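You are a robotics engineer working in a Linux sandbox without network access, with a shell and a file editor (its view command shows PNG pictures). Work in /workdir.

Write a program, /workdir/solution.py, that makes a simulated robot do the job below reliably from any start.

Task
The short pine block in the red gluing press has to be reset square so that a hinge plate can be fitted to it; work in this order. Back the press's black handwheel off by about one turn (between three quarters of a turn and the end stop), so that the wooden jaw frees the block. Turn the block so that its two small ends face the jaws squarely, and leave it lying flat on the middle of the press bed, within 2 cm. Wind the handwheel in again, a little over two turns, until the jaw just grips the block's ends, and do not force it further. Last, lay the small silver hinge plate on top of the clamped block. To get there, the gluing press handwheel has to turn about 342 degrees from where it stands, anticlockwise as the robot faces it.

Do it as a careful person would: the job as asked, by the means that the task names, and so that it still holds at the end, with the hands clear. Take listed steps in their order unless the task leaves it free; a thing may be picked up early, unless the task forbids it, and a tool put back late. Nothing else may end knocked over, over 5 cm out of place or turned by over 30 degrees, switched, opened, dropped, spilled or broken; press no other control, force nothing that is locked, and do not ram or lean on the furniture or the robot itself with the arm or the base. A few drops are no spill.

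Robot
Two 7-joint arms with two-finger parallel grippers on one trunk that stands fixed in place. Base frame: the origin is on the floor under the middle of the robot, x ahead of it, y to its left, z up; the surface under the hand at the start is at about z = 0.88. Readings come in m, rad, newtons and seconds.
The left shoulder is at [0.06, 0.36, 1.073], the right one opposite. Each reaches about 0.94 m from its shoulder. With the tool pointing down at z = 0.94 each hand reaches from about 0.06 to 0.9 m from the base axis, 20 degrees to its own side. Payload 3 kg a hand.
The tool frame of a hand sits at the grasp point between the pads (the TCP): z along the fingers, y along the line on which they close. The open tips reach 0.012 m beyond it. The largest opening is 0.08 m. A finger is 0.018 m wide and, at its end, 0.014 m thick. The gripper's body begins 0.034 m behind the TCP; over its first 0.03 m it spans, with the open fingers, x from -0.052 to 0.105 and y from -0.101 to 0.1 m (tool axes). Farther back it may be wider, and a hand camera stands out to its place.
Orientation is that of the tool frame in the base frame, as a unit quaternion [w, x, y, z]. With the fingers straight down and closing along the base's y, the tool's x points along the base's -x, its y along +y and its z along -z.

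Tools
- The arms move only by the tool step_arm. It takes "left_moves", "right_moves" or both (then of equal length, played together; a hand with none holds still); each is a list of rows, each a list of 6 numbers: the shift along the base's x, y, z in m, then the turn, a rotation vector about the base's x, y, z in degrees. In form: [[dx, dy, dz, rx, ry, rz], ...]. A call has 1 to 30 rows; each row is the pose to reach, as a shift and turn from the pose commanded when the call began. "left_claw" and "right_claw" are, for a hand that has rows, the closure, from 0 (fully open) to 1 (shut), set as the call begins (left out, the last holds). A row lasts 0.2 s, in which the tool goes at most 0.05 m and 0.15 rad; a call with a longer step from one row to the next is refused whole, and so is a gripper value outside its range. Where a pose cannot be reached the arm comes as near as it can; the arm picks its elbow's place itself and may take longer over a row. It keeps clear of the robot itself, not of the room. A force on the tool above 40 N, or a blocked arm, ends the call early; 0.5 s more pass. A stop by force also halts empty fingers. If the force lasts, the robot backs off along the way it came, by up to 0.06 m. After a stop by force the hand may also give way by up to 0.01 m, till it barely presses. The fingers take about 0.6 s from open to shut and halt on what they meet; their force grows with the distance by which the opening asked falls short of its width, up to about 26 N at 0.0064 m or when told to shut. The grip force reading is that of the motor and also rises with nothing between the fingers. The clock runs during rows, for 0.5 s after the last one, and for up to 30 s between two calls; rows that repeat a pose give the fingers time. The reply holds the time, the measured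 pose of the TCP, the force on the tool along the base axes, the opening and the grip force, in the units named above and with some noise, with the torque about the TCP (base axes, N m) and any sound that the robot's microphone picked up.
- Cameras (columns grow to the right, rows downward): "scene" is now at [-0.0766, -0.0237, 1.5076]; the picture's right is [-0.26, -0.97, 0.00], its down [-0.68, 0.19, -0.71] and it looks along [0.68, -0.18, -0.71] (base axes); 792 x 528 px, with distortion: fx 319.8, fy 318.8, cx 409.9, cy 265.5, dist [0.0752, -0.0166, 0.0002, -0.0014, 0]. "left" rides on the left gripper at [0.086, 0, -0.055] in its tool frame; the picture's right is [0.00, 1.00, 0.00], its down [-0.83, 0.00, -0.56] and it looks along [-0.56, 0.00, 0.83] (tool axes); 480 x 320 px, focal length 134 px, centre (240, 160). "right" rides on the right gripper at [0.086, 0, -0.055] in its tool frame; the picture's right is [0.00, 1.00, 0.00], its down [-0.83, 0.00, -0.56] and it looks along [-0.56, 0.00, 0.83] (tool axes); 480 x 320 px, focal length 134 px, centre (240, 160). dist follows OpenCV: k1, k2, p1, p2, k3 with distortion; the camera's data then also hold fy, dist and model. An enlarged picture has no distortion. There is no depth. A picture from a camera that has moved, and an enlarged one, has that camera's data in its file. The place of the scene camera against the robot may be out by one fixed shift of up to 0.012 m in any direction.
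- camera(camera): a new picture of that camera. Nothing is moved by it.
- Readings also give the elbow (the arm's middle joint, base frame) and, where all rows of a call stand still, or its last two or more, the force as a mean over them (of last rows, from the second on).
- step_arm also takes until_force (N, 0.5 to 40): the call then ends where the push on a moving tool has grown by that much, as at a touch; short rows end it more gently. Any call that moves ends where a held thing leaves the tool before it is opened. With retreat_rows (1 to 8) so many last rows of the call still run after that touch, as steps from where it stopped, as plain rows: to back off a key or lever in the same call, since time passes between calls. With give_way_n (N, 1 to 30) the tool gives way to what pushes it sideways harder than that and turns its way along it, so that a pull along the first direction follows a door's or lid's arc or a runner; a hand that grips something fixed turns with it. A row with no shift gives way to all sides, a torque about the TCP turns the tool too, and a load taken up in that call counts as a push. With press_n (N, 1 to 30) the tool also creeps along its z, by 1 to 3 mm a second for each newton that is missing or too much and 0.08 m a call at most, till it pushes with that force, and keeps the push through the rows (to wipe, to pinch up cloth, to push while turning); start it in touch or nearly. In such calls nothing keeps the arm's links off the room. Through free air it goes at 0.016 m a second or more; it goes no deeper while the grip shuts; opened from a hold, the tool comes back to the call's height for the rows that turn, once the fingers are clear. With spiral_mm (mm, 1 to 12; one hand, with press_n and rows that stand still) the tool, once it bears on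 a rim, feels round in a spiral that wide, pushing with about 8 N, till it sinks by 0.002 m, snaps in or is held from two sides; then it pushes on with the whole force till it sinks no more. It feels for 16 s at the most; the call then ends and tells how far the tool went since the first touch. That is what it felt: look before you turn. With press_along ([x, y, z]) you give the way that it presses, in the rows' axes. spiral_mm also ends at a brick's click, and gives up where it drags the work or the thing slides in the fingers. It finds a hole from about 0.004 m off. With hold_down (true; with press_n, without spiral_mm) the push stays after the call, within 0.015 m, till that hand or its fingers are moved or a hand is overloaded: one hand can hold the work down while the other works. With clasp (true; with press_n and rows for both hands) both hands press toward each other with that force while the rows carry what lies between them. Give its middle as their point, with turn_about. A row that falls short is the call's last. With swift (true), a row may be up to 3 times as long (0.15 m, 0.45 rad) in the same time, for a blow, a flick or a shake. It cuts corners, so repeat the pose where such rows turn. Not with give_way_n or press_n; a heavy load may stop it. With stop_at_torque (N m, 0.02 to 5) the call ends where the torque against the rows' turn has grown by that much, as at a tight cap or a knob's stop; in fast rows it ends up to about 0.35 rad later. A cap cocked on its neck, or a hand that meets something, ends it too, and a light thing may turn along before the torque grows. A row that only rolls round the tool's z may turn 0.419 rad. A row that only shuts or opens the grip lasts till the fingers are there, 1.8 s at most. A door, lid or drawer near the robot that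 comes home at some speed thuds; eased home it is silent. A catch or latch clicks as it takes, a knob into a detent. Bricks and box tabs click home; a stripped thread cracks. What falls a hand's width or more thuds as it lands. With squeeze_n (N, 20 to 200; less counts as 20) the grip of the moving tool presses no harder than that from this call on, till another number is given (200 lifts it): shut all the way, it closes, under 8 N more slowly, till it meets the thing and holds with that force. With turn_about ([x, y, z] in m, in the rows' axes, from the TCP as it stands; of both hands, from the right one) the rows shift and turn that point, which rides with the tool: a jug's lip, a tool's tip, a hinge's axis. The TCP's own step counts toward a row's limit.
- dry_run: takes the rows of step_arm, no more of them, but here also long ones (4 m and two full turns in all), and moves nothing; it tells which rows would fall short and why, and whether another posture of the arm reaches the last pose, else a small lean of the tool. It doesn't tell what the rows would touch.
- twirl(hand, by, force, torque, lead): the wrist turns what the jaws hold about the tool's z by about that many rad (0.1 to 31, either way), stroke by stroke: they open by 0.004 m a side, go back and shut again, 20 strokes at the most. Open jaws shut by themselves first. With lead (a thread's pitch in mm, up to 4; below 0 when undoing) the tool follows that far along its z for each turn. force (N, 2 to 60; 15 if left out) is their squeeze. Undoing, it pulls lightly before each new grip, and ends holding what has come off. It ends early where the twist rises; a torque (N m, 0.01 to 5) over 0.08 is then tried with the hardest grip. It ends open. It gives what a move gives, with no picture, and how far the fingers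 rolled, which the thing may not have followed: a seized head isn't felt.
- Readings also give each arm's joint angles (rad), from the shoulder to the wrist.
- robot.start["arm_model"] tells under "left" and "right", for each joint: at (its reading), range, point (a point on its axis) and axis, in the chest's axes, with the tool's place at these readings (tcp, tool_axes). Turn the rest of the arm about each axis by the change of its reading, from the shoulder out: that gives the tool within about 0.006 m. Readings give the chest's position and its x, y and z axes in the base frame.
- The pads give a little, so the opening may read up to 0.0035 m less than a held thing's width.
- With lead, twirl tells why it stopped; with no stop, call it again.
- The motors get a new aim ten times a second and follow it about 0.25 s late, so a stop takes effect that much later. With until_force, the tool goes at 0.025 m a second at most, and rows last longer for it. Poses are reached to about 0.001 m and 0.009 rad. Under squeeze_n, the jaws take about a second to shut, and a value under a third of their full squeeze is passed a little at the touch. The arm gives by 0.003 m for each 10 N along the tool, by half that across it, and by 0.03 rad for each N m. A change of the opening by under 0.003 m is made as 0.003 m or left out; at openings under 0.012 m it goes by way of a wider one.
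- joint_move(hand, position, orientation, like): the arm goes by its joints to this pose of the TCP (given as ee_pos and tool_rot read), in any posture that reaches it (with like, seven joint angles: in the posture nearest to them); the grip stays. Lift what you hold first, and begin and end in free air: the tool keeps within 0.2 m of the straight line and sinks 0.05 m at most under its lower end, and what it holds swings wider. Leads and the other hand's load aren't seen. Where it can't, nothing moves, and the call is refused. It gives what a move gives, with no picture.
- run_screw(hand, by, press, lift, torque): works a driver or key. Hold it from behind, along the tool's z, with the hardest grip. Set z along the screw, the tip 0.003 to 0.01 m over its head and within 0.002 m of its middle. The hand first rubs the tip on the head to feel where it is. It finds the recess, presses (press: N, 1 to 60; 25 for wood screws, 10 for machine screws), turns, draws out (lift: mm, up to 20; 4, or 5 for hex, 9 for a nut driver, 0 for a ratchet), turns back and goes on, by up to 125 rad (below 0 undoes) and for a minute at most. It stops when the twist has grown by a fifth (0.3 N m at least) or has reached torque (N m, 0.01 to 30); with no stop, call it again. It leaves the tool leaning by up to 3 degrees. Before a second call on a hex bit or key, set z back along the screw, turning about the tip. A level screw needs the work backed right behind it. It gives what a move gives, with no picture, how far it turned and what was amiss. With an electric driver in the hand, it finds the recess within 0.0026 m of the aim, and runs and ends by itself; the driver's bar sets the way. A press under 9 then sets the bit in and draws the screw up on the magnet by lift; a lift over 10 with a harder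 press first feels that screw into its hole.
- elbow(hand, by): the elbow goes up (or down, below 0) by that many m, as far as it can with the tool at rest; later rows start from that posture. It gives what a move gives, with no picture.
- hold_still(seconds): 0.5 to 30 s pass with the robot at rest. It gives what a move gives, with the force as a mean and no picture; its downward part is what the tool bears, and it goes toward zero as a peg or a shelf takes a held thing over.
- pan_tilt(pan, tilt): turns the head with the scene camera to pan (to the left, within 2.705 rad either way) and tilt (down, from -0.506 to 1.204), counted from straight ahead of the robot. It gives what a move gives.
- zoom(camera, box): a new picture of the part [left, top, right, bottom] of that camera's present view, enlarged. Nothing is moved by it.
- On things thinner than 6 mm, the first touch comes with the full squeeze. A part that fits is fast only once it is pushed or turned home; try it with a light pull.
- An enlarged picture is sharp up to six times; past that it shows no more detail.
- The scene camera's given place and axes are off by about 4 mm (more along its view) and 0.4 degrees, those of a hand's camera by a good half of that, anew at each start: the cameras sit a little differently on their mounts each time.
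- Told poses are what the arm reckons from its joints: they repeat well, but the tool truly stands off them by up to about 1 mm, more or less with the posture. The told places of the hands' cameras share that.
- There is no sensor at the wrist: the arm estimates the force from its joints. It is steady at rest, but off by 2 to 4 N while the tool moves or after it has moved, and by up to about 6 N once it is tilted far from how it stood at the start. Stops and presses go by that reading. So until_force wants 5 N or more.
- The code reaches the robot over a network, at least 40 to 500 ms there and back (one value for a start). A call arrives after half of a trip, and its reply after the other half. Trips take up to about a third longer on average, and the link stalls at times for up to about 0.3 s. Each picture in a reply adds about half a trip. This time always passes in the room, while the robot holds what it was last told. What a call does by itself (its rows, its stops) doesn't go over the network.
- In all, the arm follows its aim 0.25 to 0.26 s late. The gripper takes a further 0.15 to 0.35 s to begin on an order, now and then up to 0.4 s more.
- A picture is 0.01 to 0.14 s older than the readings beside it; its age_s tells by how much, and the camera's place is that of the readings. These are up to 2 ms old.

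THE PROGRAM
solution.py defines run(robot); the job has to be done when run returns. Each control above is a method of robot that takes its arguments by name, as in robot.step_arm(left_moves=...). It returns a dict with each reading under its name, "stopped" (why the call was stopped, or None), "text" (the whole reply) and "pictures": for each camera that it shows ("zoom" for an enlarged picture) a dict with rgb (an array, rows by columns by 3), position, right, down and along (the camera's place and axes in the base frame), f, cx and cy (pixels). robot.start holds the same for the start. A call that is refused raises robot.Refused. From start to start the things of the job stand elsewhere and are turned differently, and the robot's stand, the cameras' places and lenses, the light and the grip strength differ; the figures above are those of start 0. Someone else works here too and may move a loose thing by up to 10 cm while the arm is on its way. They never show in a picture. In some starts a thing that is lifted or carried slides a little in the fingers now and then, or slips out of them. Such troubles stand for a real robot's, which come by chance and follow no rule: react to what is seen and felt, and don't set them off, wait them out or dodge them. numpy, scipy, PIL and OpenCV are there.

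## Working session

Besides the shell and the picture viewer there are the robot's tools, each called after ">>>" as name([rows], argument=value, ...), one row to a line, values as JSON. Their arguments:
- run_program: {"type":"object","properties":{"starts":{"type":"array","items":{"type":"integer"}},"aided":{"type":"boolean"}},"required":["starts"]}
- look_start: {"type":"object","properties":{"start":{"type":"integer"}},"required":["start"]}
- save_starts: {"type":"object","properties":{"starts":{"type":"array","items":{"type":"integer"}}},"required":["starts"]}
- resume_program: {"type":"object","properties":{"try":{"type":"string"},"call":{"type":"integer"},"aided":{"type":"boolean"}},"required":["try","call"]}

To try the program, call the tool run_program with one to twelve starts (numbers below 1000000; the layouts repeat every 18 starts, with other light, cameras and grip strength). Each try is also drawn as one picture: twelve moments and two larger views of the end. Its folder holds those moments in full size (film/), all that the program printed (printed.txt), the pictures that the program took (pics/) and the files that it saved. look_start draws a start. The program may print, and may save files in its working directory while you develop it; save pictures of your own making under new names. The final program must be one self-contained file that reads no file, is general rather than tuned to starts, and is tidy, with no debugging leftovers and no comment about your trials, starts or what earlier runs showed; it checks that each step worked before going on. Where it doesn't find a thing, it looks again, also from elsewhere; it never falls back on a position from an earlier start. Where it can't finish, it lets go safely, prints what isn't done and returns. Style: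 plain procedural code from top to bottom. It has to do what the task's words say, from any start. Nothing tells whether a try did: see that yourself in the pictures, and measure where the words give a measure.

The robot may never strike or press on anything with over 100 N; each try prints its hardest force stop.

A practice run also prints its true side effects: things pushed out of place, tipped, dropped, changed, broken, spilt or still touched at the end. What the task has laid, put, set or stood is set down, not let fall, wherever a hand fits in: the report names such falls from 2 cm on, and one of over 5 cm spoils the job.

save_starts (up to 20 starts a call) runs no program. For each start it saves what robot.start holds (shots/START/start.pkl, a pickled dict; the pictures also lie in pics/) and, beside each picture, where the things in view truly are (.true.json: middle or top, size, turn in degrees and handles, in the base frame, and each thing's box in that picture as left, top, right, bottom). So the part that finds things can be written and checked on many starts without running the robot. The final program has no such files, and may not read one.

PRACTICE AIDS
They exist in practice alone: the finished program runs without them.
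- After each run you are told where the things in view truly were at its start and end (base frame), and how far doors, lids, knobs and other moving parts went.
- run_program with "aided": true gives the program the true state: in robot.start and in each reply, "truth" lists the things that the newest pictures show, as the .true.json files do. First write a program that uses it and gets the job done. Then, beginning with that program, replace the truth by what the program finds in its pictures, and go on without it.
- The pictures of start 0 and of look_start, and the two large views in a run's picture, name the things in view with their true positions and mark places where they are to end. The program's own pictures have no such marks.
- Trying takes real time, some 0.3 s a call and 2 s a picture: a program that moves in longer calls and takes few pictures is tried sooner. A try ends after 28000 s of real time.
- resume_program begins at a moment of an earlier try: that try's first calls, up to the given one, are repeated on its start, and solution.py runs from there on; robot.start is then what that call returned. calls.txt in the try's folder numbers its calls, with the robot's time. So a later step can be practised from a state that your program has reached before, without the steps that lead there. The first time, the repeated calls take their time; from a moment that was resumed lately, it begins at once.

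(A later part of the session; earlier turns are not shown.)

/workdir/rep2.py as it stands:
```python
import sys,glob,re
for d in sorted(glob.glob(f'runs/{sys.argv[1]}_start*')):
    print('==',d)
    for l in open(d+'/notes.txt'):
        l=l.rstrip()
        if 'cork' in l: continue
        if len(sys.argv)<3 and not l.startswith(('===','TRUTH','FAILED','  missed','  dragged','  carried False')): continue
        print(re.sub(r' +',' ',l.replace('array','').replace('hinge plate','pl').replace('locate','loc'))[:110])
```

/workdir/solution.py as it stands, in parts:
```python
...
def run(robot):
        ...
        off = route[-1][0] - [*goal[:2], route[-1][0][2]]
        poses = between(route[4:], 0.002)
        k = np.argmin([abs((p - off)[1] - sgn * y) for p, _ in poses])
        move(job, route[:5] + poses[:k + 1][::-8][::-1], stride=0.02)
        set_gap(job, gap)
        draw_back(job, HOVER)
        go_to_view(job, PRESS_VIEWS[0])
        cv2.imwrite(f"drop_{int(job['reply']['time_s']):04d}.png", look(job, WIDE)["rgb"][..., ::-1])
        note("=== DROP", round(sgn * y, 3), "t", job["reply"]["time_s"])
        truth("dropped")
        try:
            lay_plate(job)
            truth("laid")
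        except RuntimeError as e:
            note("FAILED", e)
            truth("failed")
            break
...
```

```bash
cd /workdir; python rep2.py 030 | awk '/^  ?missed/{m++; next} /dragged/{d++; next} {if(m||d){printf " [m%d d%d]",m,d; m=0; d=0}; if($0~/^==/) printf "\n"; printf " %s",$0}' | sed -E 's/TRUTH //g; s/=== DROP//; s/ t [0-9.]+//; s/laid \[[^]]*\] [-0-9.]+/laid/' | cut -c1-170; for s in 3 8 14; do echo "-- $s"; grep -B1 -E "above 40|40 N|40\.[0-9] N" runs/030_start$s/log.txt | sed -E 's/ q \[[^]]*\]//' | cut -c1-260; done
```

```text
 == runs/030_start0
  0.061 dropped [0.012 0.131 0.005] -144.0 0 laid 0
  0.085 dropped [0.012 0.085 0.025] 179.0 0 laid 0
  0.103 dropped [0.008 0.102 0.016] -180.0 28 laid 0
  0.051 dropped [0.01 0.053 0.025] 180.0 0 [m1 d1] laid 0
  0.106 dropped [0.009 0.103 0.016] 180.0 28  carried False stopped in row 4 (left hand): the held thing left the tool; the commanded pose is now the measu laid 0
  0.046 dropped [0.01 0.061 0.025] 178.0 0 laid 0
  0.026 dropped [-0.001 0.062 0.025] -112.0 180 [m0 d1] laid 180
 == runs/030_start10
  0.029 dropped [0.011 0.186 0.005] -90.0 0 laid 0
  0.08 dropped [0.009 0.08 0.025] -90.0 0 laid 0
  0.085 dropped [0.011 0.099 0.016] -90.0 34 [m1 d0] laid 0
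  0.02 dropped [0.01 0.02 0.057] 0.0 0  carried False stopped in row 3 (left hand): the held thing left the tool; the commanded pose is now the measu laid 0
  0.059 dropped [0.012 0.059 0.025] -90.0 0 laid 0
  0.051 dropped [0.014 0.079 0.025] -9.0 0 laid 0
  0.098 dropped [0.013 0.107 0.005] -92.0 0 laid 0
 == runs/030_start14
  0.097 dropped [0.024 0.215 0.005] -99.0 0  carried False stopped in row 10 (left hand): the held thing left the tool; the commanded pose is now the meas laid 0
  0.105 dropped [0.011 0.103 0.016] 180.0 28 laid 0
  0.063 dropped [0.012 0.062 0.025] 89.0 0 laid 0
  0.025 dropped [0.011 0.058 0.025] -178.0 180 [m2 d1] laid 180
  0.105 dropped [0.002 0.111 0.005] -152.0 180 laid 180
  0.054 dropped [0.012 0.054 0.025] -89.0 180 [m1 d2] laid 180
  0.063 dropped [0.013 0.047 0.025] -2.0 180 [m2 d2] laid 180
 == runs/030_start3
  0.033 dropped [0.022 0.104 0.01 ] 170.0 155 [m1 d0] laid 180
  0.095 dropped [0.01 0.128 0.005] 91.0 0 laid 0
  0.063 dropped [0.009 0.062 0.025] 180.0 0 laid 0
  0.088 dropped [0.001 0.145 0.005] -166.0 180 laid 180
  0.021 dropped [0.01 0.02 0.057] -90.0 180 laid 180 [m4 d0]
 == runs/030_start8
  0.071 dropped [0.011 0.071 0.025] -90.0 0 laid 0
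  0.072 dropped [0.01 0.072 0.025] 0.0 0 laid 0
  0.029 dropped [0.007 0.039 0.042] 0.0 46 [m0 d1] laid 0
  0.038 dropped [0.011 0.034 0.041] 90.0 60 [m0 d1] laid 0
  0.023 dropped [0.008 0.059 0.025] -174.0 180 [m2 d1] laid 180
  0.057 dropped [0.006 0.058 0.025] 179.0 180 [m2 d2] laid 180
  0.028 dropped [0.01 0.045 0.025] -134.0 180 [m0 d2] laid 180
-- 3
222 zoom zoom<look<look_again<close_in  | l None F None gap None None q None  
223 step_arm move<feel_to<pick_up<lay_plate [-0.0003, -0.0004, -0.0401, 0.1212, 0.3951, -0.21] | l [0.6452, 0.0661, 0.9057] F [0.1, 0.2, 2.0] gap 0.0263 0.1 STOP ['stops so far: 1, the hardest at 40 N', 'stopped in row 2 (left hand): the force on the tool pass
224 step_arm move<feel_to<pick_up<lay_plate [0.0004, -0.0001, -0.0092, -0.0162, -0.1613, -0.21] | l [0.6454, 0.0661, 0.9058] F [0.4, 0.3, 1.4] gap 0.0263 0.1 STOP ['stops so far: 1, the hardest at 40 N', "stopped in row 2 (left hand): the force on the tool cha
225 step_arm set_gap<pick_up<lay_plate<run [0.0, 0.0, 0.0, 0.0, 0.0, 0.0] | l [0.6454, 0.066, 0.9058] F [0.4, 0.3, 1.3] gap 0.0263 0.0  ['stops so far: 1, the hardest at 40 N']
226 step_arm move<draw_back<pick_up<lay_plate [0.0002, -0.0, 0.08, 0.0, 0.0, 0.0] | l [0.6459, 0.066, 0.9854] F [-0.6, 1.0, -0.3] gap 0.0263 0.1  ['stops so far: 1, the hardest at 40 N']
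227 step_arm move<travel<go_to_view<find [-0.0419, -0.1165, 0.0946, 0.131, -0.131, 101.2963] | l [0.6041, -0.0507, 1.0805] F [-0.2, 1.9, 0.1] gap 0.0263 0.1  ['stops so far: 1, the hardest at 40 N']
228 zoom zoom<look<find<lay_plate  | l None F None gap None None q None  
229 step_arm move<travel<go_to_view<find [-0.0101, 0.0002, -0.0005, 0.0, -0.3598, 179.8973] | l [0.5936, -0.0509, 1.0797] F [0.0, 0.7, -0.1] gap 0.0263 0.0  ['stops so far: 1, the hardest at 40 N']
230 step_arm move<travel<go_to_view<find [0.0004, 0.0004, 0.0003, -0.1146, -0.0, -0.1023] | l [0.5943, -0.0499, 1.0798] F [0.7, 0.6, 0.4] gap 0.0263 0.0  ['stops so far: 1, the hardest at 40 N']
231 zoom zoom<look<find<lay_plate  | l None F None gap None None q None  
232 step_arm move<travel<close_in<pick_up [0.0438, 0.1055, -0.1028, 0.2707, 0.0774, 85.2746] | l [0.6384, 0.0554, 0.9769] F [1.1, 1.0, 0.4] gap 0.0263 0.1  ['stops so far: 1, the hardest at 40 N']
233 step_arm set_gap<close_in<pick_up<lay_plate [0.0, 0.0, 0.0, 0.0, 0.0, 0.0] | l [0.6384, 0.0554, 0.9771] F [1.0, 0.8, 0.3] gap 0.0632 0.1  ['stops so far: 1, the hardest at 40 N']
234 step_arm move<close_in<pick_up<lay_plate [-0.0003, 0.0002, -0.0001, -0.324, 0.014, 0.074] | l [0.6384, 0.0555, 0.9771] F [1.0, 0.5, 0.4] gap 0.0632 0.1  ['stops so far: 1, the hardest at 40 N']
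235 zoom zoom<look<look_again<close_in  | l None F None gap None None q None  
236 step_arm move<close_in<pick_up<lay_plate [0.0019, -0.0038, -0.0401, 0.1619, -0.007, -0.0105] | l [0.6401, 0.0522, 0.9369] F [0.7, 1.7, -0.2] gap 0.0632 0.1  ['stops so far: 1, the hardest at 40 N']
237 zoom zoom<look<look_again<close_in  | l None F None gap None None q None  
238 step_arm move<close_in<pick_up<lay_plate [-0.002, 0.0034, 0.0401, 0.1619, -0.007, -0.0105] | l [0.6372, 0.0552, 0.9769] F [0.9, 0.7, -0.9] gap 0.0632 0.1  ['stops so far: 1, the hardest at 40 N']
239 step_arm move<travel<close_in<pick_up [0.0005, -0.0006, -0.0039, 0.1621, 0.0089, 11.2247] | l [0.6384, 0.0549, 0.973] F [-0.7, 0.3, -0.6] gap 0.0632 0.0  ['stops so far: 1, the hardest at 40 N']
240 step_arm set_gap<close_in<pick_up<lay_plate [0.0, 0.0, 0.0, 0.0, 0.0, 0.0] | l [0.6384, 0.0549, 0.9731] F [-0.8, 0.3, -0.5] gap 0.0551 0.1  ['stops so far: 1, the hardest at 40 N']
241 step_arm move<close_in<pick_up<lay_plate [-0.0007, -0.0003, -0.0001, -0.0765, -0.0854, 0.1189] | l [0.6374, 0.0549, 0.9728] F [-0.1, 0.4, -0.7] gap 0.0551 0.0  ['stops so far: 1, the hardest at 40 N']
242 zoom zoom<look<look_again<close_in  | l None F None gap None None q None  
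243 step_arm move<close_in<pick_up<lay_plate [0.0003, -0.0003, -0.0398, -0.0765, -0.0854, 0.1189] | l [0.6379, 0.054, 0.9334] F [0.2, 0.6, -0.3] gap 0.0551 0.2  ['stops so far: 1, the hardest at 40 N']
244 zoom zoom<look<look_again<close_in  | l None F None gap None None q None  
245 step_arm move<feel_to<pick_up<lay_plate [-0.0002, 0.0006, -0.0404, -0.0765, -0.0853, -0.3665] | l [0.6375, 0.0544, 0.8928] F [0.2, 1.2, 0.9] gap 0.0551 0.0  ['stops so far: 1, the hardest at 40 N']
246 step_arm set_gap<pick_up<lay_plate<run [0.0, 0.0, 0.0, 0.0, 0.0, 0.0] | l [0.6376, 0.0544, 0.8931] F [0.3, 1.5, 0.7] gap 0.0437 25.5  ['stops so far: 1, the hardest at 40 N']
247 step_arm move<carry<lay_plate<run [0.0, 0.0, 0.045, -0.1031, 0.4001, 0.1189] | l [0.6375, 0.0546, 0.9377] F [-0.5, 1.3, -0.9] gap 0.0437 25.3  ['stops so far: 1, the hardest at 40 N']
248 step_arm move<carry<lay_plate<run [-0.0121, -0.1051, 0.0194, 0.0, -0.251, 83.8503] | l [0.6258, -0.0499, 0.9575] F [0.1, 1.2, 0.3] gap 0.0437 24.9  ['stops so far: 1, the hardest at 40 N']
249 step_arm move<feel_to<set_down<carry [0.0, 0.0, -0.0134, 0.0, 0.0, 0.0] | l [0.6259, -0.0501, 0.9442] F [0.7, -0.2, 3.3] gap 0.0437 24.7  ['stops so far: 1, the hardest at 40 N']
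250 step_arm set_gap<set_down<carry<lay_plate [0.0, 0.0, 0.0, 0.0, 0.0, 0.0] | l [0.6258, -0.0501, 0.9442] F [0.1, 0.0, 1.9] gap 0.0556 0.0  ['stops so far: 1, the hardest at 40 N']
251 step_arm move<draw_back<set_down<carry [-0.0003, -0.0, 0.08, 0.0, 0.0, 0.0] | l [0.6256, -0.0506, 1.0241] F [-0.3, 1.0, 0.3] gap 0.0556 0.0  ['stops so far: 1, the hardest at 40 N']
252 step_arm move<travel<go_to_view<find [-0.0316, 0.0201, 0.0359, 0.1801, 0.1802, -90.3314] | l [0.594, -0.0304, 1.0598] F [0.4, 0.9, 0.5] gap 0.0556 0.0  ['stops so far: 1, the hardest at 40 N']
--
254 camera truth<run<<module><_run_code  | l None F None gap None None q None  ['taken']
255 step_arm move<travel<go_to_view<find [0.0, -0.0001, 0.0002, 0.3239, 0.162, 0.0933] | l [0.5941, -0.0304, 1.0598] F [-0.2, 0.5, 0.7] gap 0.0556 0.1  ['stops so far: 1, the hardest at 40 N']
256 zoom zoom<look<find<run  | l None F None gap None None q None  
257 step_arm move<travel<close_in<pick_up [0.0359, -0.0182, -0.0348, -0.061, -0.49, 75.9745] | l [0.6296, -0.0485, 1.0253] F [0.1, 1.1, 0.2] gap 0.0556 0.1  ['stops so far: 1, the hardest at 40 N']
258 step_arm set_gap<close_in<pick_up<run [0.0, 0.0, 0.0, 0.0, 0.0, 0.0] | l [0.6295, -0.0486, 1.0251] F [0.3, 1.0, 0.3] gap 0.0528 0.1  ['stops so far: 1, the hardest at 40 N']
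259 step_arm move<close_in<pick_up<run [0.0005, 0.0, -0.0001, -0.0996, 0.1279, -0.0509] | l [0.6295, -0.0486, 1.0252] F [0.5, 1.0, 0.3] gap 0.0528 0.0  ['stops so far: 1, the hardest at 40 N']
260 zoom zoom<look<look_again<close_in  | l None F None gap None None q None  
261 step_arm move<close_in<pick_up<run [-0.001, -0.0018, -0.0402, -0.0996, 0.1279, -0.0509] | l [0.6289, -0.0507, 0.9853] F [-0.4, 1.1, 0.2] gap 0.0528 0.1  ['stops so far: 1, the hardest at 40 N']
262 zoom zoom<look<look_again<close_in  | l None F None gap None None q None  
263 step_arm move<feel_to<pick_up<run [-0.0004, 0.0006, -0.0403, 0.455, -0.0566, -0.0509] | l [0.6288, -0.05, 0.9444] F [0.6, 0.7, 1.7] gap 0.0528 0.0  ['stops so far: 1, the hardest at 40 N']
264 step_arm set_gap<pick_up<run<<module> [0.0, 0.0, 0.0, 0.0, 0.0, 0.0] | l [0.6288, -0.0499, 0.9444] F [0.7, 1.1, 1.6] gap 0.0413 25.5  ['stops so far: 1, the hardest at 40 N']
265 step_arm move<run<<module><_run_code [-0.0033, 0.0936, 0.012, -0.1149, -0.0, 14.1486] | l [0.6256, 0.0439, 0.957] F [0.9, 2.1, 0.3] gap 0.0413 24.7  ['stops so far: 1, the hardest at 40 N']
266 step_arm set_gap<run<<module><_run_code [0.0, 0.0, 0.0, 0.0, 0.0, 0.0] | l [0.6255, 0.0438, 0.957] F [1.1, 1.7, 0.6] gap 0.0533 0.0  ['stops so far: 1, the hardest at 40 N']
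267 step_arm move<draw_back<run<<module> [0.0005, -0.0005, 0.08, 0.0, 0.0, 0.0] | l [0.6254, 0.043, 1.0368] F [0.7, 0.6, 0.3] gap 0.0533 0.0  ['stops so far: 1, the hardest at 40 N']
268 step_arm move<travel<go_to_view<run [-0.0314, -0.0735, 0.0232, -0.5401, -0.0001, -90.1017] | l [0.5944, -0.0304, 1.0597] F [0.0, 1.0, 0.1] gap 0.0533 0.1  ['stops so far: 1, the hardest at 40 N']
--
270 camera truth<run<<module><_run_code  | l None F None gap None None q None  ['taken']
271 step_arm move<travel<go_to_view<find [-0.0204, 0.1499, 0.0603, 0.0811, -0.4052, 0.1744] | l [0.5742, 0.1197, 1.1201] F [0.7, -0.3, -0.5] gap 0.0533 0.2  ['stops so far: 1, the hardest at 40 N']
272 zoom zoom<look<find<lay_plate  | l None F None gap None None q None  
273 step_arm move<travel<close_in<pick_up [0.05, -0.0441, -0.1471, 0.0801, 0.082, 1.4879] | l [0.6237, 0.0753, 0.9731] F [0.4, 0.5, 1.0] gap 0.0533 0.1  ['stops so far: 1, the hardest at 40 N']
274 step_arm set_gap<close_in<pick_up<lay_plate [0.0, 0.0, 0.0, 0.0, 0.0, 0.0] | l [0.6237, 0.0754, 0.9732] F [0.3, 0.4, 0.9] gap 0.0614 0.1  ['stops so far: 1, the hardest at 40 N']
275 step_arm move<close_in<pick_up<lay_plate [0.0005, 0.0002, -0.0002, -0.0, -0.0, -0.3747] | l [0.6247, 0.0756, 0.9732] F [-0.1, 0.9, 1.0] gap 0.0614 0.2  ['stops so far: 1, the hardest at 40 N']
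276 zoom zoom<look<look_again<close_in  | l None F None gap None None q None  
277 step_arm move<close_in<pick_up<lay_plate [-0.0003, -0.0018, -0.0402, -0.0, -0.0, 0.1913] | l [0.6242, 0.0738, 0.9327] F [0.3, 0.3, 0.0] gap 0.0614 0.0  ['stops so far: 1, the hardest at 40 N']
278 zoom zoom<look<look_again<close_in  | l None F None gap None None q None  
279 step_arm move<feel_to<pick_up<lay_plate [0.0002, -0.0003, -0.0397, -0.0, -0.0, 0.1913] | l [0.6249, 0.0734, 0.8925] F [-0.3, 0.7, 0.7] gap 0.0614 0.1  ['stops so far: 1, the hardest at 40 N']
280 step_arm set_gap<pick_up<lay_plate<run [0.0, 0.0, 0.0, 0.0, 0.0, 0.0] | l [0.6249, 0.0734, 0.8926] F [-0.2, 0.6, 1.0] gap 0.0489 24.9  ['stops so far: 1, the hardest at 40 N']
281 step_arm move<carry<lay_plate<run [0.0, 0.0, 0.045, -0.0, -0.0, -0.3747] | l [0.6245, 0.0733, 0.938] F [-0.1, 0.5, -1.0] gap 0.0489 25.1  ['stops so far: 1, the hardest at 40 N']
282 step_arm move<carry<lay_plate<run [0.0039, -0.1232, 0.0186, -0.0, -0.0, 88.7976] | l [0.6283, -0.0496, 0.9561] F [-0.4, 1.1, 0.7] gap 0.0489 25.2  ['stops so far: 1, the hardest at 40 N']
283 step_arm move<feel_to<set_down<carry [0.0, 0.0, -0.0125, 0.0, 0.0, 0.0] | l [0.6286, -0.0497, 0.9444] F [-0.3, 1.4, 1.4] gap 0.0489 25.2  ['stops so far: 1, the hardest at 40 N']
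284 step_arm set_gap<set_down<carry<lay_plate [0.0, 0.0, 0.0, 0.0, 0.0, 0.0] | l [0.6286, -0.0496, 0.9445] F [-0.3, 1.5, 1.5] gap 0.0608 0.1  ['stops so far: 1, the hardest at 40 N']
285 step_arm move<draw_back<set_down<carry [0.0, 0.0, 0.08, 0.0, 0.0, 0.0] | l [0.6284, -0.0492, 1.0243] F [0.0, 0.2, -1.1] gap 0.0608 0.0  ['stops so far: 1, the hardest at 40 N']
286 step_arm move<travel<go_to_view<find [-0.0344, 0.0187, 0.0357, -0.0, -0.0, -89.6439] | l [0.5939, -0.0308, 1.0594] F [0.6, -0.4, -0.5] gap 0.0608 0.0  ['stops so far: 1, the hardest at 40 N']
--
288 camera truth<run<<module><_run_code  | l None F None gap None None q None  ['taken']
289 step_arm move<travel<go_to_view<find [0.0001, 0.0003, 0.0006, -0.081, 0.2429, -0.3926] | l [0.5943, -0.0307, 1.0604] F [0.4, 0.0, 0.1] gap 0.0608 0.0  ['stops so far: 1, the hardest at 40 N']
290 zoom zoom<look<find<run  | l None F None gap None None q None  
291 step_arm move<travel<close_in<pick_up [0.0332, -0.0198, -0.0354, 0.1277, -0.2544, 90.2537] | l [0.6274, -0.0502, 1.0249] F [0.5, 1.5, -0.1] gap 0.0608 0.2  ['stops so far: 1, the hardest at 40 N']
292 step_arm set_gap<close_in<pick_up<run [0.0, 0.0, 0.0, 0.0, 0.0, 0.0] | l [0.6272, -0.0502, 1.025] F [0.4, 1.5, 0.0] gap 0.0608 0.0  ['stops so far: 1, the hardest at 40 N']
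293 step_arm move<close_in<pick_up<run [0.0003, -0.0003, 0.0, -0.0003, 0.2292, 0.1728] | l [0.6272, -0.0502, 1.025] F [0.3, 1.4, 0.1] gap 0.0608 0.1  ['stops so far: 1, the hardest at 40 N']
294 zoom zoom<look<look_again<close_in  | l None F None gap None None q None  
295 step_arm move<close_in<pick_up<run [0.0012, 0.0008, -0.04, -0.0003, 0.2292, 0.1728] | l [0.6293, -0.0498, 0.9845] F [1.5, 1.6, 0.9] gap 0.0608 0.1  ['stops so far: 1, the hardest at 40 N']
296 zoom zoom<look<look_again<close_in  | l None F None gap None None q None  
297 step_arm move<feel_to<pick_up<run [-0.0006, 0.0004, -0.0395, -0.1141, -0.3439, -0.2855] | l [0.6285, -0.0498, 0.9457] F [0.5, 0.8, 0.9] gap 0.0608 0.1  ['stops so far: 1, the hardest at 40 N']
298 step_arm set_gap<pick_up<run<<module> [0.0, 0.0, 0.0, 0.0, 0.0, 0.0] | l [0.6286, -0.0498, 0.9454] F [0.6, 1.1, 0.9] gap 0.0489 25.1  ['stops so far: 1, the hardest at 40 N']
299 step_arm move<run<<module><_run_code [-0.0004, 0.061, 0.012, -0.0, 0.2292, 0.0123] | l [0.6278, 0.011, 0.9574] F [-0.2, 1.2, -0.3] gap 0.0489 24.3  ['stops so far: 1, the hardest at 40 N']
300 step_arm set_gap<run<<module><_run_code [0.0, 0.0, 0.0, 0.0, 0.0, 0.0] | l [0.6277, 0.0115, 0.9573] F [-0.6, 0.6, -0.3] gap 0.0611 0.0  ['stops so far: 1, the hardest at 40 N']
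301 step_arm move<draw_back<run<<module> [0.0003, 0.0, 0.08, 0.0, 0.0, 0.0] | l [0.6282, 0.0112, 1.0371] F [0.2, 0.1, 0.0] gap 0.0611 0.0  ['stops so far: 1, the hardest at 40 N']
302 step_arm move<travel<go_to_view<run [-0.0342, -0.0417, 0.0229, -0.18, -0.18, -89.9876] | l [0.5938, -0.0306, 1.0599] F [-1.0, 1.1, 0.1] gap 0.0611 0.0  ['stops so far: 1, the hardest at 40 N']
< truncated lines 123-849 >
...ep_arm move<carry<lay_plate<run [0.0173, -0.105, 0.0042, -0.0459, -0.5546, 89.6679] | l [0.6092, -0.0489, 0.9644] F [-2.0, -0.3, 0.4] gap 0.0147 32.0  ['stops so far: 1, the hardest at 40 N']
524 step_arm move<feel_to<set_down<carry [0.0, 0.0, -0.0122, 0.0, 0.0, 0.0] | l [0.6094, -0.0489, 0.9535] F [1.6, 0.5, 3.5] gap 0.0147 31.9  ['stops so far: 1, the hardest at 40 N']
525 step_arm set_gap<set_down<carry<lay_plate [0.0, 0.0, 0.0, 0.0, 0.0, 0.0] | l [0.6093, -0.0487, 0.9529] F [-0.1, -0.3, 3.7] gap 0.0255 0.0  ['stops so far: 1, the hardest at 40 N']
526 step_arm move<draw_back<set_down<carry [-0.0276, -0.0002, 0.0751, 0.0, 0.0, 0.0] | l [0.5819, -0.0492, 1.0277] F [-0.6, -1.5, 0.0] gap 0.0255 0.0  ['stops so far: 1, the hardest at 40 N']
527 step_arm move<travel<go_to_view<find [0.0101, 0.0188, 0.0323, 15.7254, 15.9353, -89.1118] | l [0.5925, -0.0303, 1.06] F [-0.4, -1.3, 0.4] gap 0.0255 0.0  ['stops so far: 1, the hardest at 40 N']
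--
529 camera truth<run<<module><_run_code  | l None F None gap None None q None  ['taken']
530 step_arm move<travel<go_to_view<find [-0.0005, -0.0001, -0.0, 0.0001, -0.1621, -0.0571] | l [0.5923, -0.0303, 1.06] F [-0.4, -0.6, 0.2] gap 0.0255 0.0  ['stops so far: 1, the hardest at 40 N']
531 zoom zoom<look<find<run  | l None F None gap None None q None  
532 step_arm move<travel<close_in<pick_up [0.0312, -0.0189, -0.035, -0.1285, 0.2541, 90.428] | l [0.6233, -0.0494, 1.0255] F [-1.0, -1.8, 1.3] gap 0.0255 0.0  ['stops so far: 1, the hardest at 40 N']
533 step_arm set_gap<close_in<pick_up<run [0.0, 0.0, 0.0, 0.0, 0.0, 0.0] | l [0.6233, -0.0494, 1.0252] F [-0.1, -2.0, 0.6] gap 0.0605 0.1  ['stops so far: 1, the hardest at 40 N']
534 step_arm move<close_in<pick_up<run [0.0002, 0.0002, -0.0002, 0.2292, 0.001, 0.0507] | l [0.6233, -0.0494, 1.0252] F [-0.2, -2.0, 0.6] gap 0.0605 0.0  ['stops so far: 1, the hardest at 40 N']
535 zoom zoom<look<look_again<close_in  | l None F None gap None None q None  
536 step_arm move<close_in<pick_up<run [-0.0014, 0.0006, -0.0402, 0.2292, 0.001, 0.0507] | l [0.6218, -0.049, 0.9844] F [0.4, -0.7, 1.4] gap 0.0605 0.0  ['stops so far: 1, the hardest at 40 N']
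537 zoom zoom<look<look_again<close_in  | l None F None gap None None q None  
538 step_arm move<feel_to<pick_up<run [0.0019, 0.0004, -0.0394, -0.2297, 0.1136, 0.1653] | l [0.6235, -0.0478, 0.9453] F [-0.4, -1.0, 0.8] gap 0.0605 0.1  ['stops so far: 1, the hardest at 40 N']
539 step_arm set_gap<pick_up<run<<module> [0.0, 0.0, 0.0, 0.0, 0.0, 0.0] | l [0.6235, -0.0482, 0.9452] F [1.4, -1.8, 1.2] gap 0.0493 31.9  ['stops so far: 1, the hardest at 40 N']
540 step_arm move<run<<module><_run_code [-0.0037, 0.0623, 0.012, -0.3439, 0.1143, -0.8118] | l [0.6237, 0.0089, 0.9568] F [-0.2, -1.8, 1.3] gap 0.0206 0.1 STOP ['stops so far: 1, the hardest at 40 N', 'stopped in row 5 (left hand): the held thing left the too
541 step_arm set_gap<run<<module><_run_code [0.0, 0.0, 0.0, 0.0, 0.0, 0.0] | l [0.6239, 0.0093, 0.9571] F [0.0, -2.5, 0.7] gap 0.0612 0.0  ['stops so far: 1, the hardest at 40 N']
542 step_arm move<draw_back<run<<module> [0.0005, 0.0006, 0.08, 0.0, 0.0, 0.0] | l [0.624, 0.0097, 1.0372] F [-0.5, -2.3, -1.1] gap 0.0612 0.1  ['stops so far: 1, the hardest at 40 N']
543 step_arm move<travel<go_to_view<run [-0.032, -0.0401, 0.0228, 0.0906, -0.6301, -90.1234] | l [0.5922, -0.0304, 1.0599] F [0.3, -0.9, 0.8] gap 0.0612 0.0  ['stops so far: 1, the hardest at 40 N']
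--
545 camera truth<run<<module><_run_code  | l None F None gap None None q None  ['taken']
546 step_arm move<travel<go_to_view<find [-0.0205, 0.15, 0.0601, 0.0001, -0.1621, -0.0571] | l [0.572, 0.1199, 1.1201] F [-0.6, -1.3, 1.4] gap 0.0612 0.2  ['stops so far: 1, the hardest at 40 N']
547 zoom zoom<look<find<lay_plate  | l None F None gap None None q None  
548 step_arm move<travel<go_to_view<find [0.0597, 0.0298, -0.0201, -0.0001, 0.1273, 89.9428] | l [0.6308, 0.1497, 1.0995] F [-0.3, -0.2, 0.2] gap 0.0612 0.0  ['stops so far: 1, the hardest at 40 N']
549 zoom zoom<look<find<lay_plate  | l None F None gap None None q None  
550 step_arm move<travel<go_to_view<find [-0.0388, -0.1801, -0.0395, -0.09, 0.0898, -89.6658] | l [0.5929, -0.0306, 1.06] F [-1.3, 0.3, 0.3] gap 0.0612 0.1  ['stops so far: 1, the hardest at 40 N']
551 zoom zoom<look<find<lay_plate  | l None F None gap None None q None  
552 step_arm move<travel<close_in<drag_clear [0.0317, 0.0263, -0.058, -0.1272, -0.1275, -90.2191] | l [0.6246, -0.0036, 1.0027] F [-0.6, -2.2, 2.5] gap 0.0612 0.0  ['stops so far: 1, the hardest at 40 N']
553 step_arm set_gap<close_in<drag_clear<lay_plate [0.0, 0.0, 0.0, 0.0, 0.0, 0.0] | l [0.6246, -0.0039, 1.0029] F [0.2, -0.5, 1.9] gap 0.0 22.7  ['stops so far: 1, the hardest at 40 N']
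554 step_arm move<close_in<drag_clear<lay_plate [-0.0, -0.0004, -0.0009, -0.0001, 0.1146, 0.105] | l [0.6245, -0.0048, 1.0014] F [0.9, 0.6, 1.8] gap 0.0 22.2  ['stops so far: 1, the hardest at 40 N']
555 zoom zoom<look<look_again<close_in  | l None F None gap None None q None  
556 step_arm move<close_in<drag_clear<lay_plate [0.0001, 0.0005, -0.0394, -0.0001, 0.1146, 0.105] | l [0.6245, -0.0037, 0.9619] F [1.5, -0.3, 0.8] gap 0.0 23.2  ['stops so far: 1, the hardest at 40 N']
557 zoom zoom<look<look_again<close_in  | l None F None gap None None q None  
558 step_arm move<feel_to<drag_clear<lay_plate [0.0001, -0.0006, -0.0399, -0.0001, 0.1146, 0.105] | l [0.6246, -0.005, 0.9222] F [-0.3, 1.4, 2.7] gap 0.0 22.7  ['stops so far: 1, the hardest at 40 N']
559 step_arm move<drag<drag_clear<lay_plate [-0.01, 0.0173, 0.0, 0.0, 0.0, 0.0] | l [0.6153, 0.0122, 0.922] F [2.8, -2.7, 7.5] gap 0.0 22.8  ['stops so far: 1, the hardest at 40 N']
560 step_arm move<draw_back<drag_clear<lay_plate [-0.0, 0.0002, 0.08, 0.0, 0.0, 0.0] | l [0.6142, 0.0131, 0.9974] F [0.4, -0.8, 0.2] gap 0.0 22.5  ['stops so far: 1, the hardest at 40 N']
561 step_arm move<travel<go_to_view<find [-0.0222, -0.0435, 0.0626, 0.18, -0.1796, 89.5319] | l [0.5923, -0.0304, 1.0599] F [0.5, 0.8, 1.6] gap 0.0 23.2  ['stops so far: 1, the hardest at 40 N']
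562 zoom zoom<look<find<lay_plate  | l None F None gap None None q None  
563 step_arm move<travel<close_in<pick_up [0.0225, 0.043, -0.0634, 0.0001, 0.1273, 90.1061] | l [0.615, 0.0124, 0.9963] F [-0.6, -0.8, 1.8] gap 0.0 23.4  ['stops so far: 1, the hardest at 40 N']
564 step_arm set_gap<close_in<pick_up<lay_plate [0.0, 0.0, 0.0, 0.0, 0.0, 0.0] | l [0.6149, 0.0124, 0.9964] F [-0.6, -0.8, 1.8] gap 0.0259 0.1  ['stops so far: 1, the hardest at 40 N']
565 step_arm move<close_in<pick_up<lay_plate [-0.0001, 0.0002, 0.0001, 0.1147, 0.2291, 0.1733] | l [0.615, 0.0123, 0.9963] F [-0.6, -1.4, 0.3] gap 0.0259 0.0  ['stops so far: 1, the hardest at 40 N']
566 zoom zoom<look<look_again<close_in  | l None F None gap None None q None  
567 step_arm move<close_in<pick_up<lay_plate [-0.002, 0.001, -0.0398, 0.1144, -0.3438, -0.3997] | l [0.613, 0.0137, 0.957] F [-0.8, 0.2, 2.5] gap 0.0259 0.0  ['stops so far: 1, the hardest at 40 N']
568 zoom zoom<look<look_again<close_in  | l None F None gap None None q None  
569 step_arm move<feel_to<pick_up<lay_plate [0.0, -0.0004, -0.0405, -0.4583, 0.2294, 0.1733] | l [0.6132, 0.0132, 0.9217] F [0.1, -1.4, 2.8] gap 0.0259 0.0 STOP ['stops so far: 1, the hardest at 40 N', "stopped in row 4 (left hand): the force on the tool chang
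570 step_arm move<feel_to<pick_up<lay_plate [-0.0002, 0.0001, -0.0052, 0.1146, 0.1145, 0.1733] | l [0.6132, 0.0132, 0.9217] F [0.7, -1.1, 2.0] gap 0.0259 0.1 STOP ['stops so far: 1, the hardest at 40 N', "stopped in row 3 (left hand): the force on the tool cha
571 step_arm set_gap<pick_up<lay_plate<run [0.0, 0.0, 0.0, 0.0, 0.0, 0.0] | l [0.6132, 0.0132, 0.9218] F [0.7, -1.0, 1.7] gap 0.0259 0.0  ['stops so far: 1, the hardest at 40 N']
572 step_arm move<draw_back<pick_up<lay_plate [-0.0002, 0.0002, 0.08, 0.0, 0.0, 0.0] | l [0.6133, 0.0135, 1.0016] F [0.1, -1.7, 0.4] gap 0.0259 0.0  ['stops so far: 1, the hardest at 40 N']
573 step_arm move<travel<go_to_view<find [-0.0213, -0.0439, 0.0584, 0.1799, 0.0002, -89.6658] | l [0.5923, -0.0306, 1.0605] F [0.0, -1.3, -0.8] gap 0.0259 0.1  ['stops so far: 1, the hardest at 40 N']
574 zoom zoom<look<find<lay_plate  | l None F None gap None None q None  
575 step_arm move<travel<close_in<drag_clear [0.0224, 0.0437, -0.0585, 0.106, -0.0493, 39.9429] | l [0.6142, 0.0132, 1.0017] F [-0.5, 0.2, -0.6] gap 0.0259 0.2  ['stops so far: 1, the hardest at 40 N']
576 step_arm set_gap<close_in<drag_clear<lay_plate [0.0, 0.0, 0.0, 0.0, 0.0, 0.0] | l [0.6141, 0.0132, 1.0017] F [-0.5, 0.2, -0.5] gap 0.0 24.5  ['stops so far: 1, the hardest at 40 N']
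577 step_arm move<close_in<drag_clear<lay_plate [0.0006, -0.0001, 0.0003, -0.2078, 0.0967, 0.1595] | l [0.6145, 0.0129, 1.0019] F [0.7, -0.8, 1.0] gap 0.0 25.7  ['stops so far: 1, the hardest at 40 N']
578 zoom zoom<look<look_again<close_in  | l None F None gap None None q None  
579 step_arm move<close_in<drag_clear<lay_plate [-0.0034, -0.0012, -0.0399, 0.2562, 0.0072, 0.1595] | l [0.6117, 0.0121, 0.9623] F [-0.1, -1.1, 2.0] gap 0.0 25.1  ['stops so far: 1, the hardest at 40 N']
580 zoom zoom<look<look_again<close_in  | l None F None gap None None q None  
581 step_arm move<feel_to<drag_clear<lay_plate [-0.0006, -0.0004, -0.0403, -0.2006, -0.1595, -0.3528] | l [0.6113, 0.0115, 0.9219] F [0.6, -1.3, 2.8] gap 0.0 24.9  ['stops so far: 1, the hardest at 40 N']
582 step_arm move<drag<drag_clear<lay_plate [0.0173, 0.01, 0.0, 0.0, 0.0, 0.0] | l [0.6281, 0.02, 0.9218] F [-1.4, -2.8, 6.7] gap 0.0 24.9  ['stops so far: 1, the hardest at 40 N']
583 step_arm move<draw_back<drag_clear<lay_plate [0.0, 0.0, 0.08, 0.0, 0.0, 0.0] | l [0.6281, 0.0213, 0.9983] F [-0.1, -1.0, 0.1] gap 0.0 25.0  ['stops so far: 1, the hardest at 40 N']
584 step_arm move<travel<go_to_view<find [-0.0361, -0.0517, 0.0617, -0.0826, -0.0828, -39.8405] | l [0.5921, -0.03, 1.0596] F [0.4, -0.7, -0.2] gap 0.0 24.9  ['stops so far: 1, the hardest at 40 N']
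585 zoom zoom<look<find<lay_plate  | l None F None gap None None q None  
586 step_arm move<travel<close_in<pick_up [0.0394, 0.0521, -0.0631, 0.2543, -0.1294, -90.9694] | l [0.6314, 0.0217, 0.9963] F [0.9, 0.2, 2.4] gap 0.0 25.0  ['stops so far: 1, the hardest at 40 N']
587 step_arm set_gap<close_in<pick_up<lay_plate [0.0, 0.0, 0.0, 0.0, 0.0, 0.0] | l [0.6313, 0.0217, 0.9964] F [0.9, 0.2, 2.5] gap 0.0259 0.0  ['stops so far: 1, the hardest at 40 N']
588 step_arm move<close_in<pick_up<lay_plate [0.0002, 0.0004, 0.0001, -0.0016, -0.2292, 0.1093] | l [0.6314, 0.0224, 0.9972] F [-0.8, 1.1, 2.3] gap 0.0259 0.0  ['stops so far: 1, the hardest at 40 N']
589 zoom zoom<look<look_again<close_in  | l None F None gap None None q None  
590 step_arm move<close_in<pick_up<lay_plate [0.0001, -0.0003, -0.0407, 0.0024, 0.3438, 0.1093] | l [0.6316, 0.0215, 0.9563] F [-0.2, -1.3, 0.0] gap 0.0259 0.2  ['stops so far: 1, the hardest at 40 N']
591 zoom zoom<look<look_again<close_in  | l None F None gap None None q None  
592 step_arm move<feel_to<pick_up<lay_plate [-0.0001, 0.0006, -0.0398, -0.1162, -0.2284, -0.3491] | l [0.6322, 0.0221, 0.9219] F [-0.4, -2.0, 1.9] gap 0.0259 0.1 STOP ['stops so far: 1, the hardest at 40 N', "stopped in row 2 (left hand): the force on the tool
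593 step_arm move<feel_to<pick_up<lay_plate [-0.0007, -0.0, -0.0054, 0.0, 0.0, 0.2238] | l [0.6323, 0.0221, 0.9219] F [-0.8, -0.8, 2.4] gap 0.0259 0.1 STOP ['stops so far: 1, the hardest at 40 N', "stopped in row 3 (left hand): the force on the tool changed by
594 step_arm set_gap<pick_up<lay_plate<run [0.0, 0.0, 0.0, 0.0, 0.0, 0.0] | l [0.6323, 0.022, 0.9219] F [-0.7, -0.9, 2.1] gap 0.0259 0.0  ['stops so far: 1, the hardest at 40 N']
595 step_arm move<draw_back<pick_up<lay_plate [-0.0002, 0.0, 0.08, 0.0, 0.0, 0.0] | l [0.6317, 0.0223, 1.0021] F [0.4, -2.8, 0.2] gap 0.0259 0.0  ['stops so far: 1, the hardest at 40 N']
596 step_arm move<travel<go_to_view<find [-0.0397, -0.0527, 0.0579, -0.0903, 0.0902, 91.1362] | l [0.5925, -0.0302, 1.0592] F [-0.2, 0.0, 0.3] gap 0.0259 0.0  ['stops so far: 1, the hardest at 40 N']
597 zoom zoom<look<find<lay_plate  | l None F None gap None None q None  
598 step_arm move<travel<close_in<pick_up [0.0214, 0.0521, -0.062, -7.9988, -7.8083, 89.1173] | l [0.6138, 0.0214, 0.9981] F [-1.1, 0.4, -0.2] gap 0.0259 0.2  ['stops so far: 1, the hardest at 40 N']
599 step_arm set_gap<close_in<pick_up<lay_plate [0.0, 0.0, 0.0, 0.0, 0.0, 0.0] | l [0.6138, 0.0215, 0.9981] F [-1.0, 0.4, -0.2] gap 0.0609 0.1  ['stops so far: 1, the hardest at 40 N']
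600 step_arm move<close_in<pick_up<lay_plate [0.0001, 0.0004, -0.0009, 0.0741, -0.0162, -0.0768] | l [0.614, 0.0213, 0.9967] F [-2.0, -0.4, 0.6] gap 0.0609 0.1  ['stops so far: 1, the hardest at 40 N']
601 zoom zoom<look<look_again<close_in  | l None F None gap None None q None  
602 step_arm move<close_in<pick_up<lay_plate [0.0065, 0.0015, -0.0389, 0.0741, -0.0162, -0.0768] | l [0.6208, 0.0232, 0.9582] F [-1.6, -0.1, 2.7] gap 0.0609 0.0  ['stops so far: 1, the hardest at 40 N']
603 zoom zoom<look<look_again<close_in  | l None F None gap None None q None  
604 step_arm move<feel_to<pick_up<lay_plate [0.0065, -0.0006, -0.0398, 0.0741, -0.0162, -0.0768] | l [0.6269, 0.0232, 0.9177] F [-0.1, -2.3, 2.6] gap 0.0609 0.0  ['stops so far: 1, the hardest at 40 N']
605 step_arm set_gap<pick_up<lay_plate<run [0.0, 0.0, 0.0, 0.0, 0.0, 0.0] | l [0.6268, 0.0231, 0.9176] F [-0.1, -2.4, 2.6] gap 0.049 32.4  ['stops so far: 1, the hardest at 40 N']
606 step_arm move<carry<lay_plate<run [-0.0078, 0.0001, 0.044, 0.0741, -0.0162, -0.0768] | l [0.6191, 0.0225, 0.9616] F [-1.1, -1.2, 0.4] gap 0.049 32.0  ['stops so far: 1, the hardest at 40 N']
607 step_arm move<carry<lay_plate<run [0.0005, -0.0722, -0.0, -0.4025, 0.098, 0.76] | l [0.6196, -0.0494, 0.962] F [-0.9, -0.6, 0.5] gap 0.0486 31.0  ['stops so far: 1, the hardest at 40 N']
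608 step_arm move<feel_to<set_down<carry [0.0, 0.0, -0.0134, 0.0, 0.0, 0.0] | l [0.6199, -0.0495, 0.9522] F [-2.5, 1.1, 6.4] gap 0.0486 31.6  ['stops so far: 1, the hardest at 40 N']
609 step_arm move<feel_to<set_down<carry [-0.0003, 0.0001, -0.0036, 0.1151, 0.4563, 0.0095] | l [0.6202, -0.0498, 0.9518] F [-0.9, 0.7, 12.6] gap 0.0486 32.2  ['stops so far: 1, the hardest at 40 N']
610 step_arm set_gap<set_down<carry<lay_plate [0.0, 0.0, 0.0, 0.0, 0.0, 0.0] | l [0.6201, -0.0498, 0.9519] F [-1.4, -0.2, 0.1] gap 0.0609 0.0  ['stops so far: 1, the hardest at 40 N']
611 step_arm move<draw_back<set_down<carry [-0.0139, 0.0005, 0.0788, 0.0, 0.0, 0.0] | l [0.6058, -0.0485, 1.0239] F [-0.9, -0.5, -1.5] gap 0.0609 0.2  ['stops so far: 1, the hardest at 40 N']
612 step_arm move<travel<go_to_view<find [-0.0138, 0.0181, 0.0361, 7.6431, 7.2968, -89.5549] | l [0.592, -0.0306, 1.0598] F [-0.5, -1.7, -1.4] gap 0.0609 0.1  ['stops so far: 1, the hardest at 40 N']
```

```bash
cd /workdir; for s in 3 8 14; do grep -m1 "stops so far" runs/030_start$s/log.txt | sed -E 's/ q \[[^]]*\]//; s/.stops so far[^,]*,[^,]*,//' | cut -c1-260; done
```

```text
223 step_arm move<feel_to<pick_up<lay_plate [-0.0003, -0.0004, -0.0401, 0.1212, 0.3951, -0.21] | l [0.6452, 0.0661, 0.9057] F [0.1, 0.2, 2.0] gap 0.0263 0.1 STOP [ 'stopped in row 2 (left hand): the force on the tool passed its limit at 40 N (the readings are 
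288 step_arm move<feel_to<drag_clear<lay_plate [0.0001, -0.0001, -0.0398, -0.2282, -0.0206, -0.1131] | l [0.6103, -0.0136, 0.9415] F [-0.8, 1.9, 3.9] gap 0.0798 0.0 STOP [ 'stopped in row 1 (left hand): the force on the tool passed its limit at 40 N (the readi
349 step_arm move<feel_to<pick_up<lay_plate [0.0004, -0.0002, -0.0403, 0.4645, -0.3353, 0.1344] | l [0.6225, 0.0079, 0.9221] F [-0.3, -1.7, 0.3] gap 0.0259 0.0 STOP [ 'stopped in row 3 (left hand): the force on the tool passed its limit at 40 N (the readings a
```

```bash
cd /workdir && ls && wc -l master.py && grep -c '# DEV' master.py && grep -n '# DEV' master.py | head -80
```

```text
__pycache__
cal.py
cands.pkl
data.py
dev.py
ds.pkl
ds.py
exp.sh
kin.py
lib0.py
master.py
mot.py
patch.py
pics
plan.py
plan2.py
rep.py
rep2.py
runs
see.py
shots
solution.py
start0
t1.py
t10.py
t11.py
t12.py
t13.py
t14.py
t15.py
t2.py
t3.py
t4.py
t5.py
t6.py
t7.py
t8.py
t9.py
tr.pkl
trims.pkl
v
vis.py
1031 master.py
37
434:    note("  locate", thing["name"], [round(f[0], 2) for f in finds[1:]], None if pose is None else pose.round(4))  # DEV
448:    note("  hidden look", round(share, 2), round(score, 2))  # DEV
486:            note("  jaw", round(score, 2), refine(job, pic, JAW, pose).round(4))  # DEV
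518:    note("site", job["site"].round(4), job["trim"].round(4), round(score, 2))  # DEV
550:        note("scene", round(score, 2), pose.round(3))  # DEV
585:    note("  handle fit", 2 * ((shapes & red).sum((1, 2)) / (1 + (shapes | red).sum((1, 2)))).argmax(), ((shapes & red).sum((1, 2)) / (1 + (shapes | red).sum((1, 2)))).max().round(2))  # DEV
620:            note("  handle at", job["angle"])  # DEV
651:            note("crank stop", job["angle"], job["reply"]["stopped"])  # DEV
665:            note("grip at", job["angle"], np.round(pushes, 1).tolist())  # DEV
667:    note("no grip", job["angle"], np.round(pushes, 1).tolist())  # DEV
741:    note("  grip", best and (round(best_cost), best[0].round(4), np.degrees(best[1:3]).round(), round(best[3], 3)))  # DEV
780:            note("  holds", reading(job, "finger_gap"), (tool_pose(job)[0] - place).round(4))  # DEV
782:        note("  missed", reading(job, "finger_gap"), (tool_pose(job)[0] - place).round(4))  # DEV
797:        note("  set down", round(tool_pose(job)[0][2] - lowest, 4), reading(job, "finger_gap"), reading(job, "ft_force"))  # DEV
806:    note("  carried", arrived, job["reply"]["stopped"], reading(job, "finger_gap"), tool_pose(job)[0].round(3))  # DEV
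886:            note("  route", height, np.degrees(end).round())  # DEV
906:    note("  drag", best)  # DEV
913:    note("  dragged", (tool_pose(job)[0] - place).round(4), reading(job, "ft_force"), job["reply"]["stopped"])  # DEV
935:        note("  covered", covered.mean().round(2))  # DEV
989:def note(*a): print(*a, file=open("notes.txt", "a"))  # DEV
990:class Logged:  # DEV
991:    def __init__(self, robot): self.robot, self.n, self.f = robot, 0, open("log.txt", "w")  # DEV
992:    def __getattr__(self, name):  # DEV
993:        real = getattr(self.robot, name)  # DEV
994:        if name in ("start", "Refused"): return real  # DEV
995:        def call(**k):  # DEV
996:            import inspect  # DEV
997:            who = "<".join(f.function for f in inspect.stack()[1:5]); self.n += 1  # DEV
998:            try: r = real(**k)  # DEV
999:            except Exception as e: print(self.n, name, who, "REFUSED", e, file=self.f, flush=True); raise  # DEV
1000:            extra = [l for l in r["text"].split("\n") if not l.startswith(("left", "right", "time", "chest", "head"))]  # DEV
1001:            h = "right" if "right_moves" in k or k.get("hand") == "right" else "left"; last = np.round(k[h + "_moves"][-1], 4).tolist() if h + "_moves" in k else ""  # DEV
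1002:            print(self.n, name, who, last, "|", h[0], r.get(h + "_ee_pos"), "F", r.get(h + "_ft_force"), "gap", r.get(h + "_finger_gap"), r.get(h + "_grasp_force"), "q", r.get(h + "_joint angles"), "STOP" if r["stopped"] else "", extra if name != "zoom" else "", file=self.f, flush=True)  # DEV
1003:            return r  # DEV
1004:        return call  # DEV
1008:    robot = Logged(robot)  # DEV
1009:    np.set_printoptions(suppress=True, legacy="1.25")  # DEV
```

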